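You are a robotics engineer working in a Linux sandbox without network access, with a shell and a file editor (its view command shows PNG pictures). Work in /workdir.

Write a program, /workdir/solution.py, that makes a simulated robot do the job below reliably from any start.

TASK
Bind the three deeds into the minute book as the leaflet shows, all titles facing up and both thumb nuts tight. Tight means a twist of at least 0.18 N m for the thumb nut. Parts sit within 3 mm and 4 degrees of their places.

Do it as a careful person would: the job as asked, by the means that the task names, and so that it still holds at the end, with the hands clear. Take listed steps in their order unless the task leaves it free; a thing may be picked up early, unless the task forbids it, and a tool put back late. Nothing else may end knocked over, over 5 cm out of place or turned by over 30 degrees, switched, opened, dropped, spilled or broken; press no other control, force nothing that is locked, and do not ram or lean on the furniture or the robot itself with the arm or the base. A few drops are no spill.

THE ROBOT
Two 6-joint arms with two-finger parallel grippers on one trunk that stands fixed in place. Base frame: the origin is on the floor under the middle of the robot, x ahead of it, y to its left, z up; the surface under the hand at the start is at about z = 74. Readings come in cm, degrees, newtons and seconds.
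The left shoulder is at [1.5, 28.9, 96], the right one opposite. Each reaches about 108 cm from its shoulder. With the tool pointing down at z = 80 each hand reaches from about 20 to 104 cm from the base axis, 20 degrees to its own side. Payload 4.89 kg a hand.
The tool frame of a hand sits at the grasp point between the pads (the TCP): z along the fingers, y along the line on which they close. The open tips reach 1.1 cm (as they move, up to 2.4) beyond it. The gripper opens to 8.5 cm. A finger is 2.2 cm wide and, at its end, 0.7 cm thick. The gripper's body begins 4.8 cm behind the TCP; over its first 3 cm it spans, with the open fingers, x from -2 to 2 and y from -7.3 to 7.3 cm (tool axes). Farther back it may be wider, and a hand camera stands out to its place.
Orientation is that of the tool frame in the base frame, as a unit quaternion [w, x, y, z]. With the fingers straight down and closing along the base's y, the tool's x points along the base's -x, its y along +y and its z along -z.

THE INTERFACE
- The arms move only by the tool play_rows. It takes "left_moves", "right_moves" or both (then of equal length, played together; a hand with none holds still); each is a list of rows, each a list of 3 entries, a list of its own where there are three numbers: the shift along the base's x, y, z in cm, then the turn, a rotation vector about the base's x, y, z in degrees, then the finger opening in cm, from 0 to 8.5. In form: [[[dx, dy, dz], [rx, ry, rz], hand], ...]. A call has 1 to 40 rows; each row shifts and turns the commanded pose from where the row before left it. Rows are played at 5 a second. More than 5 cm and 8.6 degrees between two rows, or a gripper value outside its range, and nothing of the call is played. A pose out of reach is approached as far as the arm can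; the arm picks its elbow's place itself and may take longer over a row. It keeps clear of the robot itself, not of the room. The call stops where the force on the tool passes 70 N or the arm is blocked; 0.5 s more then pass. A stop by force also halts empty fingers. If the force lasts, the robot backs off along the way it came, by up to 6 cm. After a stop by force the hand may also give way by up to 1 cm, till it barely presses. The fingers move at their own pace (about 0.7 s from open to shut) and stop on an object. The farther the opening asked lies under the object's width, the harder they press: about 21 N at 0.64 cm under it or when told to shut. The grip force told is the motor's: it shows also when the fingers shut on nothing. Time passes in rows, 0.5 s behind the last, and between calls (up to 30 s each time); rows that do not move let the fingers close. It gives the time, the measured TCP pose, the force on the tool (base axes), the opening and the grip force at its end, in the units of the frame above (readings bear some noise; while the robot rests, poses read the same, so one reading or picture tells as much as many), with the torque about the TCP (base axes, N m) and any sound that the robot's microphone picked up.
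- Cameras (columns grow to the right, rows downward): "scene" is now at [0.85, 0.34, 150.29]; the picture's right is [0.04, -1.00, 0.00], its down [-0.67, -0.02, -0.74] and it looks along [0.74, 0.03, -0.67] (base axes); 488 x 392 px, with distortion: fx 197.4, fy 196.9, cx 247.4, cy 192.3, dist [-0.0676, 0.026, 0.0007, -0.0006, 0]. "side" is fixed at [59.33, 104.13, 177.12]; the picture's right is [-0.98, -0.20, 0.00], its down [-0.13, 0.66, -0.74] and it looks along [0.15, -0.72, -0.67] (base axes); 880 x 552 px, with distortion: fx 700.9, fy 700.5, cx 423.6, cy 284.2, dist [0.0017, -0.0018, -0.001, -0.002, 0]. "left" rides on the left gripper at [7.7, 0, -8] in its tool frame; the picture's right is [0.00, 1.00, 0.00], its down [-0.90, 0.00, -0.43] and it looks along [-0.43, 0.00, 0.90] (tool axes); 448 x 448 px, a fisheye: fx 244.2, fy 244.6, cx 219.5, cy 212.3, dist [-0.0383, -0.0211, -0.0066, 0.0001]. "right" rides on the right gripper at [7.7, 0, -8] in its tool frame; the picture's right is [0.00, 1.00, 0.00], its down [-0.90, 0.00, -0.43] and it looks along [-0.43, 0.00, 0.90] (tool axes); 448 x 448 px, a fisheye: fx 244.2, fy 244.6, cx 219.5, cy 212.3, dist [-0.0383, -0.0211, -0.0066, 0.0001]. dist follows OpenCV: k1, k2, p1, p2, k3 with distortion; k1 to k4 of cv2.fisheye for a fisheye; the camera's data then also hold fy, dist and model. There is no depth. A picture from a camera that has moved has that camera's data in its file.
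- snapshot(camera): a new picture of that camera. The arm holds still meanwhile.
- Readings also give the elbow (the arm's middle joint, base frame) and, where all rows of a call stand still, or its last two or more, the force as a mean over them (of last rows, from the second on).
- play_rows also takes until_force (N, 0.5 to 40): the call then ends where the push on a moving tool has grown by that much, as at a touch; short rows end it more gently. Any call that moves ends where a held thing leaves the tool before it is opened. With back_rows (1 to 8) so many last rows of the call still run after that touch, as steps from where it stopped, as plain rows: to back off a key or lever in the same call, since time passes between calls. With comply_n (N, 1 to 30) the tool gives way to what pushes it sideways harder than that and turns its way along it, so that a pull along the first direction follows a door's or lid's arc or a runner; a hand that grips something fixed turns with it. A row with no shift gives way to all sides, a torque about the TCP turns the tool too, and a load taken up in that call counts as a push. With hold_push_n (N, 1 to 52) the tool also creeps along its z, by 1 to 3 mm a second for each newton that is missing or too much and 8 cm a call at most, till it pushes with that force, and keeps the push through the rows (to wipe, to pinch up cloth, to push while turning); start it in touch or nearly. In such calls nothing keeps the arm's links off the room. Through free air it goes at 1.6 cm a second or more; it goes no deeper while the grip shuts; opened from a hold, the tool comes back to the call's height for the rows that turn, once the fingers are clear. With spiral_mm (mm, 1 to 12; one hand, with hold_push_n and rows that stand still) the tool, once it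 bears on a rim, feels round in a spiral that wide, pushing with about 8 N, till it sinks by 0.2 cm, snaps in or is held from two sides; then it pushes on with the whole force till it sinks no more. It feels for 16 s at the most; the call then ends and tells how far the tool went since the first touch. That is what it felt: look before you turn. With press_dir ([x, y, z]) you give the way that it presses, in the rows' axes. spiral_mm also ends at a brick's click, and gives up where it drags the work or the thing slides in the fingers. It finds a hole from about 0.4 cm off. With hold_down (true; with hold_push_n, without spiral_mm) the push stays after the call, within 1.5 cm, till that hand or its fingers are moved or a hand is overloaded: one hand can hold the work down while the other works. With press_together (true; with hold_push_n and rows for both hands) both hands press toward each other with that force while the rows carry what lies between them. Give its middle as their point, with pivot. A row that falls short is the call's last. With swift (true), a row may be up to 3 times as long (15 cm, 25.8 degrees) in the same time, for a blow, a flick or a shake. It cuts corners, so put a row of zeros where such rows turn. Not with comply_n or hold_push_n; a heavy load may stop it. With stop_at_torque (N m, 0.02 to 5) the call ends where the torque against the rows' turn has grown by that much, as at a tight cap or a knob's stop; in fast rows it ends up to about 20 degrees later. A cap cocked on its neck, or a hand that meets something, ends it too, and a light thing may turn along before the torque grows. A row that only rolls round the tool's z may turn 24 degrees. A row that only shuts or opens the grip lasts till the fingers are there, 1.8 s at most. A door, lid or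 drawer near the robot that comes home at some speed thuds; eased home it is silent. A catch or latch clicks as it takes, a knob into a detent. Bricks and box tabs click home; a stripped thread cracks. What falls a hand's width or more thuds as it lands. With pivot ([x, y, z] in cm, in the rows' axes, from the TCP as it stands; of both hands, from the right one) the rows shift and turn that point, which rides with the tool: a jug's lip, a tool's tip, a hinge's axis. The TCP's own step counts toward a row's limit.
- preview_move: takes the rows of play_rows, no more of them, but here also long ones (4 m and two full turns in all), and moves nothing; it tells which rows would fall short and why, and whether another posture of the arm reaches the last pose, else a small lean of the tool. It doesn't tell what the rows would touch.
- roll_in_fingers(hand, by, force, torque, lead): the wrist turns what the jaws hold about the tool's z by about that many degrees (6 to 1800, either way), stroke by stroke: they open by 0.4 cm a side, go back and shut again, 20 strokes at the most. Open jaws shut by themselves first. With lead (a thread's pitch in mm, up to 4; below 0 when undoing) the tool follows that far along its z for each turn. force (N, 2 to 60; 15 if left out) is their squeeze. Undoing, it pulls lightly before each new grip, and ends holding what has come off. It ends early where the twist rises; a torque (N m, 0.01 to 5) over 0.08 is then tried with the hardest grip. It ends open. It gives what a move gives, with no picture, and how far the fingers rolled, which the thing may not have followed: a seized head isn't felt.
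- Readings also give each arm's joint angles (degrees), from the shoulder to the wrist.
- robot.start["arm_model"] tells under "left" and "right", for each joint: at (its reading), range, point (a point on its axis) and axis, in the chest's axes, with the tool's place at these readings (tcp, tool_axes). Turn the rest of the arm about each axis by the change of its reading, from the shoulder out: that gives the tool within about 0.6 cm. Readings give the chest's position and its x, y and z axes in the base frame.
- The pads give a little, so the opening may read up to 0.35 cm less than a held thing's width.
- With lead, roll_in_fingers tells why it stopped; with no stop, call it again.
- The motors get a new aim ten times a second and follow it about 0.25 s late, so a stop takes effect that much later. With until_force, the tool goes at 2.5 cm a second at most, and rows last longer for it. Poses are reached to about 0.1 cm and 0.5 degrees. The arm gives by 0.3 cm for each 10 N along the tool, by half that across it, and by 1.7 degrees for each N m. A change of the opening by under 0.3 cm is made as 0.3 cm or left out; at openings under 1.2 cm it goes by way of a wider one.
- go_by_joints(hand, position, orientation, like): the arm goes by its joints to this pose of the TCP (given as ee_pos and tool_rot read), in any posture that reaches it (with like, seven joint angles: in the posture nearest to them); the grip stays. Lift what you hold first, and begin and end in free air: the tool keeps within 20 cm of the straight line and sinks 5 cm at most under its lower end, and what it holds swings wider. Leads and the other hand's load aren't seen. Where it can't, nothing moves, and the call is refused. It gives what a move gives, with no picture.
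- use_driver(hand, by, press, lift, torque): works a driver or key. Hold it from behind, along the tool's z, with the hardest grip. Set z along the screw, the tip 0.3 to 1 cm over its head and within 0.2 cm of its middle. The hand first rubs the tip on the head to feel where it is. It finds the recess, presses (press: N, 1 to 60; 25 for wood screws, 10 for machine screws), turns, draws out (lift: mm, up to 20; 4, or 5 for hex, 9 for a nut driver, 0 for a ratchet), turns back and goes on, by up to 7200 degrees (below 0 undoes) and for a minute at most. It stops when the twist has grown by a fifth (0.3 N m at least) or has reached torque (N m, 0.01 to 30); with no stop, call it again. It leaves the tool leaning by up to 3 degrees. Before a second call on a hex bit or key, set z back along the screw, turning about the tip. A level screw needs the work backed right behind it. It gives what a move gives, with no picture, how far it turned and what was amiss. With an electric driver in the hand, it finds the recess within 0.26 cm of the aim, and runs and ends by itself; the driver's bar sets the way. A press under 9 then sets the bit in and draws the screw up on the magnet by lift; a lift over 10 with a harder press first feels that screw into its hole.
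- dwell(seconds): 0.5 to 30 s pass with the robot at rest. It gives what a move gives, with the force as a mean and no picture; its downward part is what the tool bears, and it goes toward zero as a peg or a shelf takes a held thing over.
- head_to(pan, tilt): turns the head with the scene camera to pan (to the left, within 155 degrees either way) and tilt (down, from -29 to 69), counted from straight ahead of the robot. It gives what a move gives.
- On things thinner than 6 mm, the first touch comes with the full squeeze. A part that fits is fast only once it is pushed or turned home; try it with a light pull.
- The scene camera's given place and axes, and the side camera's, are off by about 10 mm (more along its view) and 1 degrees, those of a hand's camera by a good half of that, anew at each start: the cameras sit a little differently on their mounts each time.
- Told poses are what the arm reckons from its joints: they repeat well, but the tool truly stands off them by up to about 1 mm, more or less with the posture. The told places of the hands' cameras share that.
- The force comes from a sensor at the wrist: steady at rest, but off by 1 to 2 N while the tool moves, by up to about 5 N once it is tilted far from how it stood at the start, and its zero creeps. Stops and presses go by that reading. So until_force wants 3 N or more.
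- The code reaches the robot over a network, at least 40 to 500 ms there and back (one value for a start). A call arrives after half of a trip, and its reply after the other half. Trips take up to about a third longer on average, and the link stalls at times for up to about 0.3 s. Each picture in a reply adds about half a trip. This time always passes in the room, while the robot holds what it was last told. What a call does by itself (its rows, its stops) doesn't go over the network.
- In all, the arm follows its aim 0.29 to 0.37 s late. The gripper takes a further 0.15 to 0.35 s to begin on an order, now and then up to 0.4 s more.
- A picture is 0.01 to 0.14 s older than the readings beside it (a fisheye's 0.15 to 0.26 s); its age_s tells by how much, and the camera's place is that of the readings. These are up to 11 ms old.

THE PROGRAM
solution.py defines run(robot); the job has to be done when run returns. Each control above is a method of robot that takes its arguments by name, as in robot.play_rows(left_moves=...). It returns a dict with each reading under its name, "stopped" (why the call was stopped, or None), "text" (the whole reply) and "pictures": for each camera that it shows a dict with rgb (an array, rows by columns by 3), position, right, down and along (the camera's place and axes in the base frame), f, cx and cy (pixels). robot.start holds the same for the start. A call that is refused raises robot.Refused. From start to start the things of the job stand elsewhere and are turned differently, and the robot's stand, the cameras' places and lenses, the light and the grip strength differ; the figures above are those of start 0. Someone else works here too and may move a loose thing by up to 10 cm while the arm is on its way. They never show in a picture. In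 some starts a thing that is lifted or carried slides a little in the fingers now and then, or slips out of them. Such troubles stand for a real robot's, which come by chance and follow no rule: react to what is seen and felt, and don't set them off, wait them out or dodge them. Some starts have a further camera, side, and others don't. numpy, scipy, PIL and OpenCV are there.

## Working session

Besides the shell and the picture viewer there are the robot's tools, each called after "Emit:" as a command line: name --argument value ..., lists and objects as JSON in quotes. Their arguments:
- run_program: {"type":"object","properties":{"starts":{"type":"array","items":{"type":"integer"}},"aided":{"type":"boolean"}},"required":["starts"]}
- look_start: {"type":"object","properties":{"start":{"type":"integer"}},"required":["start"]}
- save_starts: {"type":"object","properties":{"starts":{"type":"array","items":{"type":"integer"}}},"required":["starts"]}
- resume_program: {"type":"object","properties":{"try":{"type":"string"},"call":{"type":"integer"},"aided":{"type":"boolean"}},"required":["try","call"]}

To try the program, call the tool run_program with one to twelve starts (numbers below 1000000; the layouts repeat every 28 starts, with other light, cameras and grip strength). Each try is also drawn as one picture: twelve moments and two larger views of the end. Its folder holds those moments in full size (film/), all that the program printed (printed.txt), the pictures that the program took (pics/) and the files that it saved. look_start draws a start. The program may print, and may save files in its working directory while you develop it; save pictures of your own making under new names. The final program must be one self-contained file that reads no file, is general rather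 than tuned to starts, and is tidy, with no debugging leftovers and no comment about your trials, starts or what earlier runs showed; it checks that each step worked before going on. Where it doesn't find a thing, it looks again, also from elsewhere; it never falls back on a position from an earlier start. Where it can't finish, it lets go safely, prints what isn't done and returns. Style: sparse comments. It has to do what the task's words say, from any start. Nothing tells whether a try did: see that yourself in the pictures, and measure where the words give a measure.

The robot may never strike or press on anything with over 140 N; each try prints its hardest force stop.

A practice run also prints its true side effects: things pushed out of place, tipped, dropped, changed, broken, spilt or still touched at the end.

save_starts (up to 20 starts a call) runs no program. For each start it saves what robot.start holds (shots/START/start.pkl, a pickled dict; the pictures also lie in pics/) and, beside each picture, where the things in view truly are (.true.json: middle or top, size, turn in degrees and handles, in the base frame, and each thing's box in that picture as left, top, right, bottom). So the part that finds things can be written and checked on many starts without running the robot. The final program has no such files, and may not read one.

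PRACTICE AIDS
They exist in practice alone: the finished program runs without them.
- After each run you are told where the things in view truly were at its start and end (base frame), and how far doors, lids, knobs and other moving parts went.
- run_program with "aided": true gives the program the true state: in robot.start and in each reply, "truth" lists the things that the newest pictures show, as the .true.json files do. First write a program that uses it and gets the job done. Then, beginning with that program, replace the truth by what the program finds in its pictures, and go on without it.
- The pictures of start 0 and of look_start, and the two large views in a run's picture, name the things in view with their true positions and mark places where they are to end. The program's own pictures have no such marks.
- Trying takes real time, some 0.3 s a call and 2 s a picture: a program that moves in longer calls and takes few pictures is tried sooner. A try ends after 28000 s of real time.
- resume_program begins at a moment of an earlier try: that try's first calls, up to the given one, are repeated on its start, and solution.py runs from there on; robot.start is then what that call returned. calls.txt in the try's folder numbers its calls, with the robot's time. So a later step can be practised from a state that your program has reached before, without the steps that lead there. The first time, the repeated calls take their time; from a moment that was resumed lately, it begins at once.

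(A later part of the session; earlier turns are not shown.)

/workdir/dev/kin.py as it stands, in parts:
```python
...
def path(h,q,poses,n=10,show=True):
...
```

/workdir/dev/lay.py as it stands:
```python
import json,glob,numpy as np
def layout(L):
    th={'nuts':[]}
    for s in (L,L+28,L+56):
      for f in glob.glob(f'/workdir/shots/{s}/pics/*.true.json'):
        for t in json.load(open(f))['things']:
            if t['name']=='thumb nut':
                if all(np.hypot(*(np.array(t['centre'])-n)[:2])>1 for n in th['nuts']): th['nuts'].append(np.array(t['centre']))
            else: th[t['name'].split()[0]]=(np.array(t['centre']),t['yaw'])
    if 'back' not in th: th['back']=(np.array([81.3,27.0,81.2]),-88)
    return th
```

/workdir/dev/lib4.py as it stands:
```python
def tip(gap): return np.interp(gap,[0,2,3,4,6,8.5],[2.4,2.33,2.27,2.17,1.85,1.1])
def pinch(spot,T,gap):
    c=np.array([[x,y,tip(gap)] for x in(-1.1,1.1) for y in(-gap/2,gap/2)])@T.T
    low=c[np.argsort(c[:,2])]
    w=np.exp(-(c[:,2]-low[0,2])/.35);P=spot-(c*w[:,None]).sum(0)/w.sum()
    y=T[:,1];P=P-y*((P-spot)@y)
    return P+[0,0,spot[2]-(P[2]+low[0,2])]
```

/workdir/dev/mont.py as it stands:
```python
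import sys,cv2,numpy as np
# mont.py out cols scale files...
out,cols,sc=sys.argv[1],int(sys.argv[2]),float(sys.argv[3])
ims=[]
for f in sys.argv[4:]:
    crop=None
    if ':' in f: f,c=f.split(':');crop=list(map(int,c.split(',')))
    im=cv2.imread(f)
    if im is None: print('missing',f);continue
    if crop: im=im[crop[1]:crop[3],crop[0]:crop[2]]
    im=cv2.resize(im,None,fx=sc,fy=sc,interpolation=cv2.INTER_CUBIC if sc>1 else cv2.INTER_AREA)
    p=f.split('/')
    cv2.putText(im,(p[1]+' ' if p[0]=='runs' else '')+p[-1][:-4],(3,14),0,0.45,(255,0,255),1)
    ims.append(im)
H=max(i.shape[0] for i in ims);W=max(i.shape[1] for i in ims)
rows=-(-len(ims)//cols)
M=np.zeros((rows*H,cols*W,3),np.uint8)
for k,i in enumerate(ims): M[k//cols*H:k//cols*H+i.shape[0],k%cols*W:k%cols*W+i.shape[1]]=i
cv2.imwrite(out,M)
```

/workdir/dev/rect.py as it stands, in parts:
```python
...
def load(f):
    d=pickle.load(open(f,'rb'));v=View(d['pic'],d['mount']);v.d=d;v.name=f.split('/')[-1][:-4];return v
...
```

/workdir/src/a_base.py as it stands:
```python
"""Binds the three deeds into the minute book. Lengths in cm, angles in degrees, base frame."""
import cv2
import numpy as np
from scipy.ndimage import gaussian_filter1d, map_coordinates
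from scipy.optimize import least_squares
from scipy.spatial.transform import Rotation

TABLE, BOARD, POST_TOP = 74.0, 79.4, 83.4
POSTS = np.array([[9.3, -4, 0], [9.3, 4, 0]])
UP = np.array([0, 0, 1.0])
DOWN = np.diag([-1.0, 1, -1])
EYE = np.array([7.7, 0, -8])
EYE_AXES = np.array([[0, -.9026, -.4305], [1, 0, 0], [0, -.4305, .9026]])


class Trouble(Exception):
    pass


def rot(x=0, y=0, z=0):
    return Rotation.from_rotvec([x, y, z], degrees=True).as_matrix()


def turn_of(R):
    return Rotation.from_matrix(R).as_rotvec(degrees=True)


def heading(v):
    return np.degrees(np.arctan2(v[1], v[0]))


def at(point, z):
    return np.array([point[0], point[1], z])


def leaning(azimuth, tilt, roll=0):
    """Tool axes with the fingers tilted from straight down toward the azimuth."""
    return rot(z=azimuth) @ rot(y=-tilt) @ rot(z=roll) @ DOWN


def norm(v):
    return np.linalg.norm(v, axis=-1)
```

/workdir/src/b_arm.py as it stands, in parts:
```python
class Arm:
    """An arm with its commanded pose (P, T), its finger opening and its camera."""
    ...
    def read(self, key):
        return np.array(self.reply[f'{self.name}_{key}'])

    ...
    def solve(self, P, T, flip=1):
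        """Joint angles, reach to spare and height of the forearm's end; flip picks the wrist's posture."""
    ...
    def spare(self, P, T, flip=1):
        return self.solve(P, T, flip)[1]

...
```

```bash
cd /workdir && cat > dev/t15.py <<'E'
import sys;sys.path.insert(0,'/workdir/dev')
exec(open('/workdir/src/a_base.py').read());exec(open('/workdir/src/b_arm.py').read());exec(open('/workdir/dev/lib4.py').read())
from lay import layout
import pickle,json,glob
class Rb: start=pickle.load(open('/workdir/shots/0/start.pkl','rb'))
L_,arm=Arm(Rb,'left'),Arm(Rb,'right')
for L in (5,8,18,10):
    th=layout(L);c,yaw=th['back'];B=rot(z=yaw+90);book=at(c,BOARD);post=book+B@[9.3,0,4]
    c,yaw=th['blue'];yaw=(yaw+90)%180-90;top=96
    for pitch,depth in((4,1),(0,1),(8,1),(4,0.3)):
      out='%d pitch %d depth %.1f'%(L,pitch,depth)
      for s in (-6,-3,0,2,4,6):
        best=None
        for al in range(-30,41,1):
            Td=leaning(yaw,al);G=at(c,top)+Td[:,2]*depth-s*rot(z=yaw)[:,0]
            Tp=B@rot(y=pitch)@rot(z=-arm.side*al)@rot(y=-90)@rot(z=-90*arm.side)@DOWN
            H=Td.T@(at(c,76.2)-G);P=post+[0,0,1.2]-Tp@H
            s1=arm.spare(G,Td);s2=min(arm.spare(P,Tp,-1),arm.spare(P-[0,0,2],Tp,-1))
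            sc=min(s1+.6,s2)
            if best is None or sc>best[0]: best=(sc,al,s1,s2)
        out+=' | s %d al %3d %4.1f %4.1f'%(s,*best[1:])
      print(out)
    print(arm.solve(P,Tp,-1),arm.solve(P,Tp,1))
E
python dev/t15.py; ls runs/017_start30/*.png | head -30
```

```text
5 pitch 4 depth 1.0 | s -6 al  16 -0.5  0.0 | s -3 al   9 -0.5  0.4 | s 0 al   3 -0.2  0.2 | s 2 al  -2 -0.4  0.3 | s 4 al  -6 -0.3 -0.0 | s 6 al -11 -0.6 -0.2
5 pitch 0 depth 1.0 | s -6 al  17 -0.1  0.8 | s -3 al  11  0.3  0.7 | s 0 al   4  0.2  0.8 | s 2 al  -1 -0.0  0.9 | s 4 al  -5  0.1  0.5 | s 6 al -10 -0.2  0.4
5 pitch 8 depth 1.0 | s -6 al  14 -1.2 -0.6 | s -3 al   8 -0.9 -0.5 | s 0 al   1 -1.0 -0.3 | s 2 al  -3 -0.8 -0.6 | s 4 al  -8 -1.1 -0.6 | s 6 al -13 -1.4 -0.7
5 pitch 4 depth 0.3 | s -6 al  16 -0.5  0.3 | s -3 al  10 -0.1  0.4 | s 0 al   4  0.1  0.3 | s 2 al  -1 -0.2  0.4 | s 4 al  -5 -0.1  0.2 | s 6 al -10 -0.5  0.1
(array([  50.65845652,   90.77839012,    0.        ,    0.        ,
        -42.36992179, -175.51855288,  -49.51281936]), np.float64(-24.72794810967008), np.float64(94.5541707357415)) (array([ 50.65845652,  99.81110283,   0.        ,   0.        ,
       146.66279092, 175.51855288, 130.48718064]), np.float64(-12.416810813016625), np.float64(79.96245314870582))
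8 pitch 4 depth 1.0 | s -6 al  16 -0.1  0.5 | s -3 al   9 -0.1  0.8 | s 0 al   3  0.1  0.6 | s 2 al  -2 -0.1  0.7 | s 4 al  -6  0.0  0.4 | s 6 al -11 -0.3  0.3
8 pitch 0 depth 1.0 | s -6 al  18  0.6  1.2 | s -3 al  11  0.6  1.3 | s 0 al   4  0.5  1.4 | s 2 al   0  0.7  1.1 | s 4 al  -5  0.4  1.0 | s 6 al -10  0.1  0.9
8 pitch 8 depth 1.0 | s -6 al  14 -0.9 -0.3 | s -3 al   8 -0.5 -0.2 | s 0 al   1 -0.7  0.1 | s 2 al  -3 -0.5 -0.1 | s 4 al  -8 -0.8 -0.1 | s 6 al -12 -0.7 -0.4
8 pitch 4 depth 0.3 | s -6 al  16 -0.1  0.6 | s -3 al  10  0.2  0.7 | s 0 al   3 -0.0  0.9 | s 2 al  -1  0.1  0.7 | s 4 al  -5  0.2  0.5 | s 6 al -10 -0.2  0.5
(array([  57.02997734,   98.97418557,    0.        ,    0.        ,
        225.79562099, -174.88462837,   50.71459897]), np.float64(-25.65828750574029), np.float64(79.2532398526426)) (array([  57.02997734,   90.44870498,    0.        ,    0.        ,
         37.2701404 ,  174.88462837, -129.28540103]), np.float64(-12.360506668534867), np.float64(95.26338403180475))
18 pitch 4 depth 1.0 | s -6 al  15 -0.4  0.5 | s -3 al   9 -0.1  0.4 | s 0 al   2 -0.2  0.6 | s 2 al  -2 -0.1  0.3 | s 4 al  -7 -0.3  0.3 | s 6 al -12 -0.6  0.2
18 pitch 0 depth 1.0 | s -6 al  17  0.3  0.9 | s -3 al  10  0.3  1.2 | s 0 al   4  0.5  0.9 | s 2 al  -1  0.3  0.9 | s 4 al  -6  0.0  0.9 | s 6 al -10  0.2  0.4
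18 pitch 8 depth 1.0 | s -6 al  13 -1.1 -0.1 | s -3 al   7 -0.8 -0.1 | s 0 al   1 -0.6 -0.3 | s 2 al  -4 -0.8 -0.2 | s 4 al  -9 -1.1 -0.2 | s 6 al -13 -0.9 -0.6
18 pitch 4 depth 0.3 | s -6 al  16 -0.0  0.3 | s -3 al   9 -0.2  0.8 | s 0 al   3 -0.0  0.6 | s 2 al  -1  0.1  0.4 | s 4 al  -6 -0.2  0.5 | s 6 al -10 -0.1  0.1
(array([  51.87743397,   92.87592752,    0.        ,    0.        ,
        -68.15830922, -176.76083442,  -21.5675419 ]), np.float64(-27.753708295722603), np.float64(90.5083430182639)) (array([ 51.87743397,  97.55613902,   0.        ,   0.        ,
       116.52190228, 176.76083442, 158.4324581 ]), np.float64(-9.493474197800623), np.float64(84.00828086618344))
10 pitch 4 depth 1.0 | s -6 al  18  0.8  1.4 | s -3 al  11  0.8  1.8 | s 0 al   5  1.0  1.6 | s 2 al   1  1.2  1.4 | s 4 al  -4  0.9  1.5 | s 6 al  -9  0.7  1.4
10 pitch 0 depth 1.0 | s -6 al  20  1.4  2.0 | s -3 al  13  1.5  2.2 | s 0 al   6  1.4  2.3 | s 2 al   2  1.5  2.1 | s 4 al  -3  1.3  2.1 | s 6 al  -7  1.4  1.7
10 pitch 8 depth 1.0 | s -6 al  16  0.1  0.6 | s -3 al  10  0.4  0.7 | s 0 al   3  0.3  1.0 | s 2 al  -1  0.4  0.9 | s 4 al  -6  0.2  1.0 | s 6 al -10  0.3  0.6
10 pitch 4 depth 0.3 | s -6 al  18  0.8  1.5 | s -3 al  12  1.1  1.6 | s 0 al   6  1.3  1.5 | s 2 al   1  1.0  1.8 | s 4 al  -3  1.1  1.5 | s 6 al  -8  0.7  1.6
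(array([  53.02630292,   97.69911682,    0.        ,    0.        ,
        243.35924645, -176.28944119,   31.82229128]), np.float64(-25.656856365428112), np.float64(81.6173042533271)) (array([  53.02630292,   91.97591739,    0.        ,    0.        ,
         57.63604702,  176.28944119, -148.17770872]), np.float64(-8.22841440480542), np.float64(92.89931963112025))
runs/017_start30/film.png
runs/017_start30/side.png
runs/017_start30/v000h.png
runs/017_start30/v001t.png
runs/017_start30/v002d.png
runs/017_start30/v003d.png
runs/017_start30/v004laid.png
runs/017_start30/v005top.png
runs/017_start30/v006top.png
runs/017_start30/v007n.png
runs/017_start30/v008n.png
runs/017_start30/v009n.png
runs/017_start30/v010n.png
runs/017_start30/v011n.png
```

```bash
cd /workdir && python dev/mont.py w/m.png 3 1.1 runs/017_start30/v000h.png runs/017_start30/v005top.png runs/017_start30/v006top.png runs/017_start30/v007n.png runs/017_start30/v009n.png runs/017_start30/v011n.png
```

```text
(no output)
```

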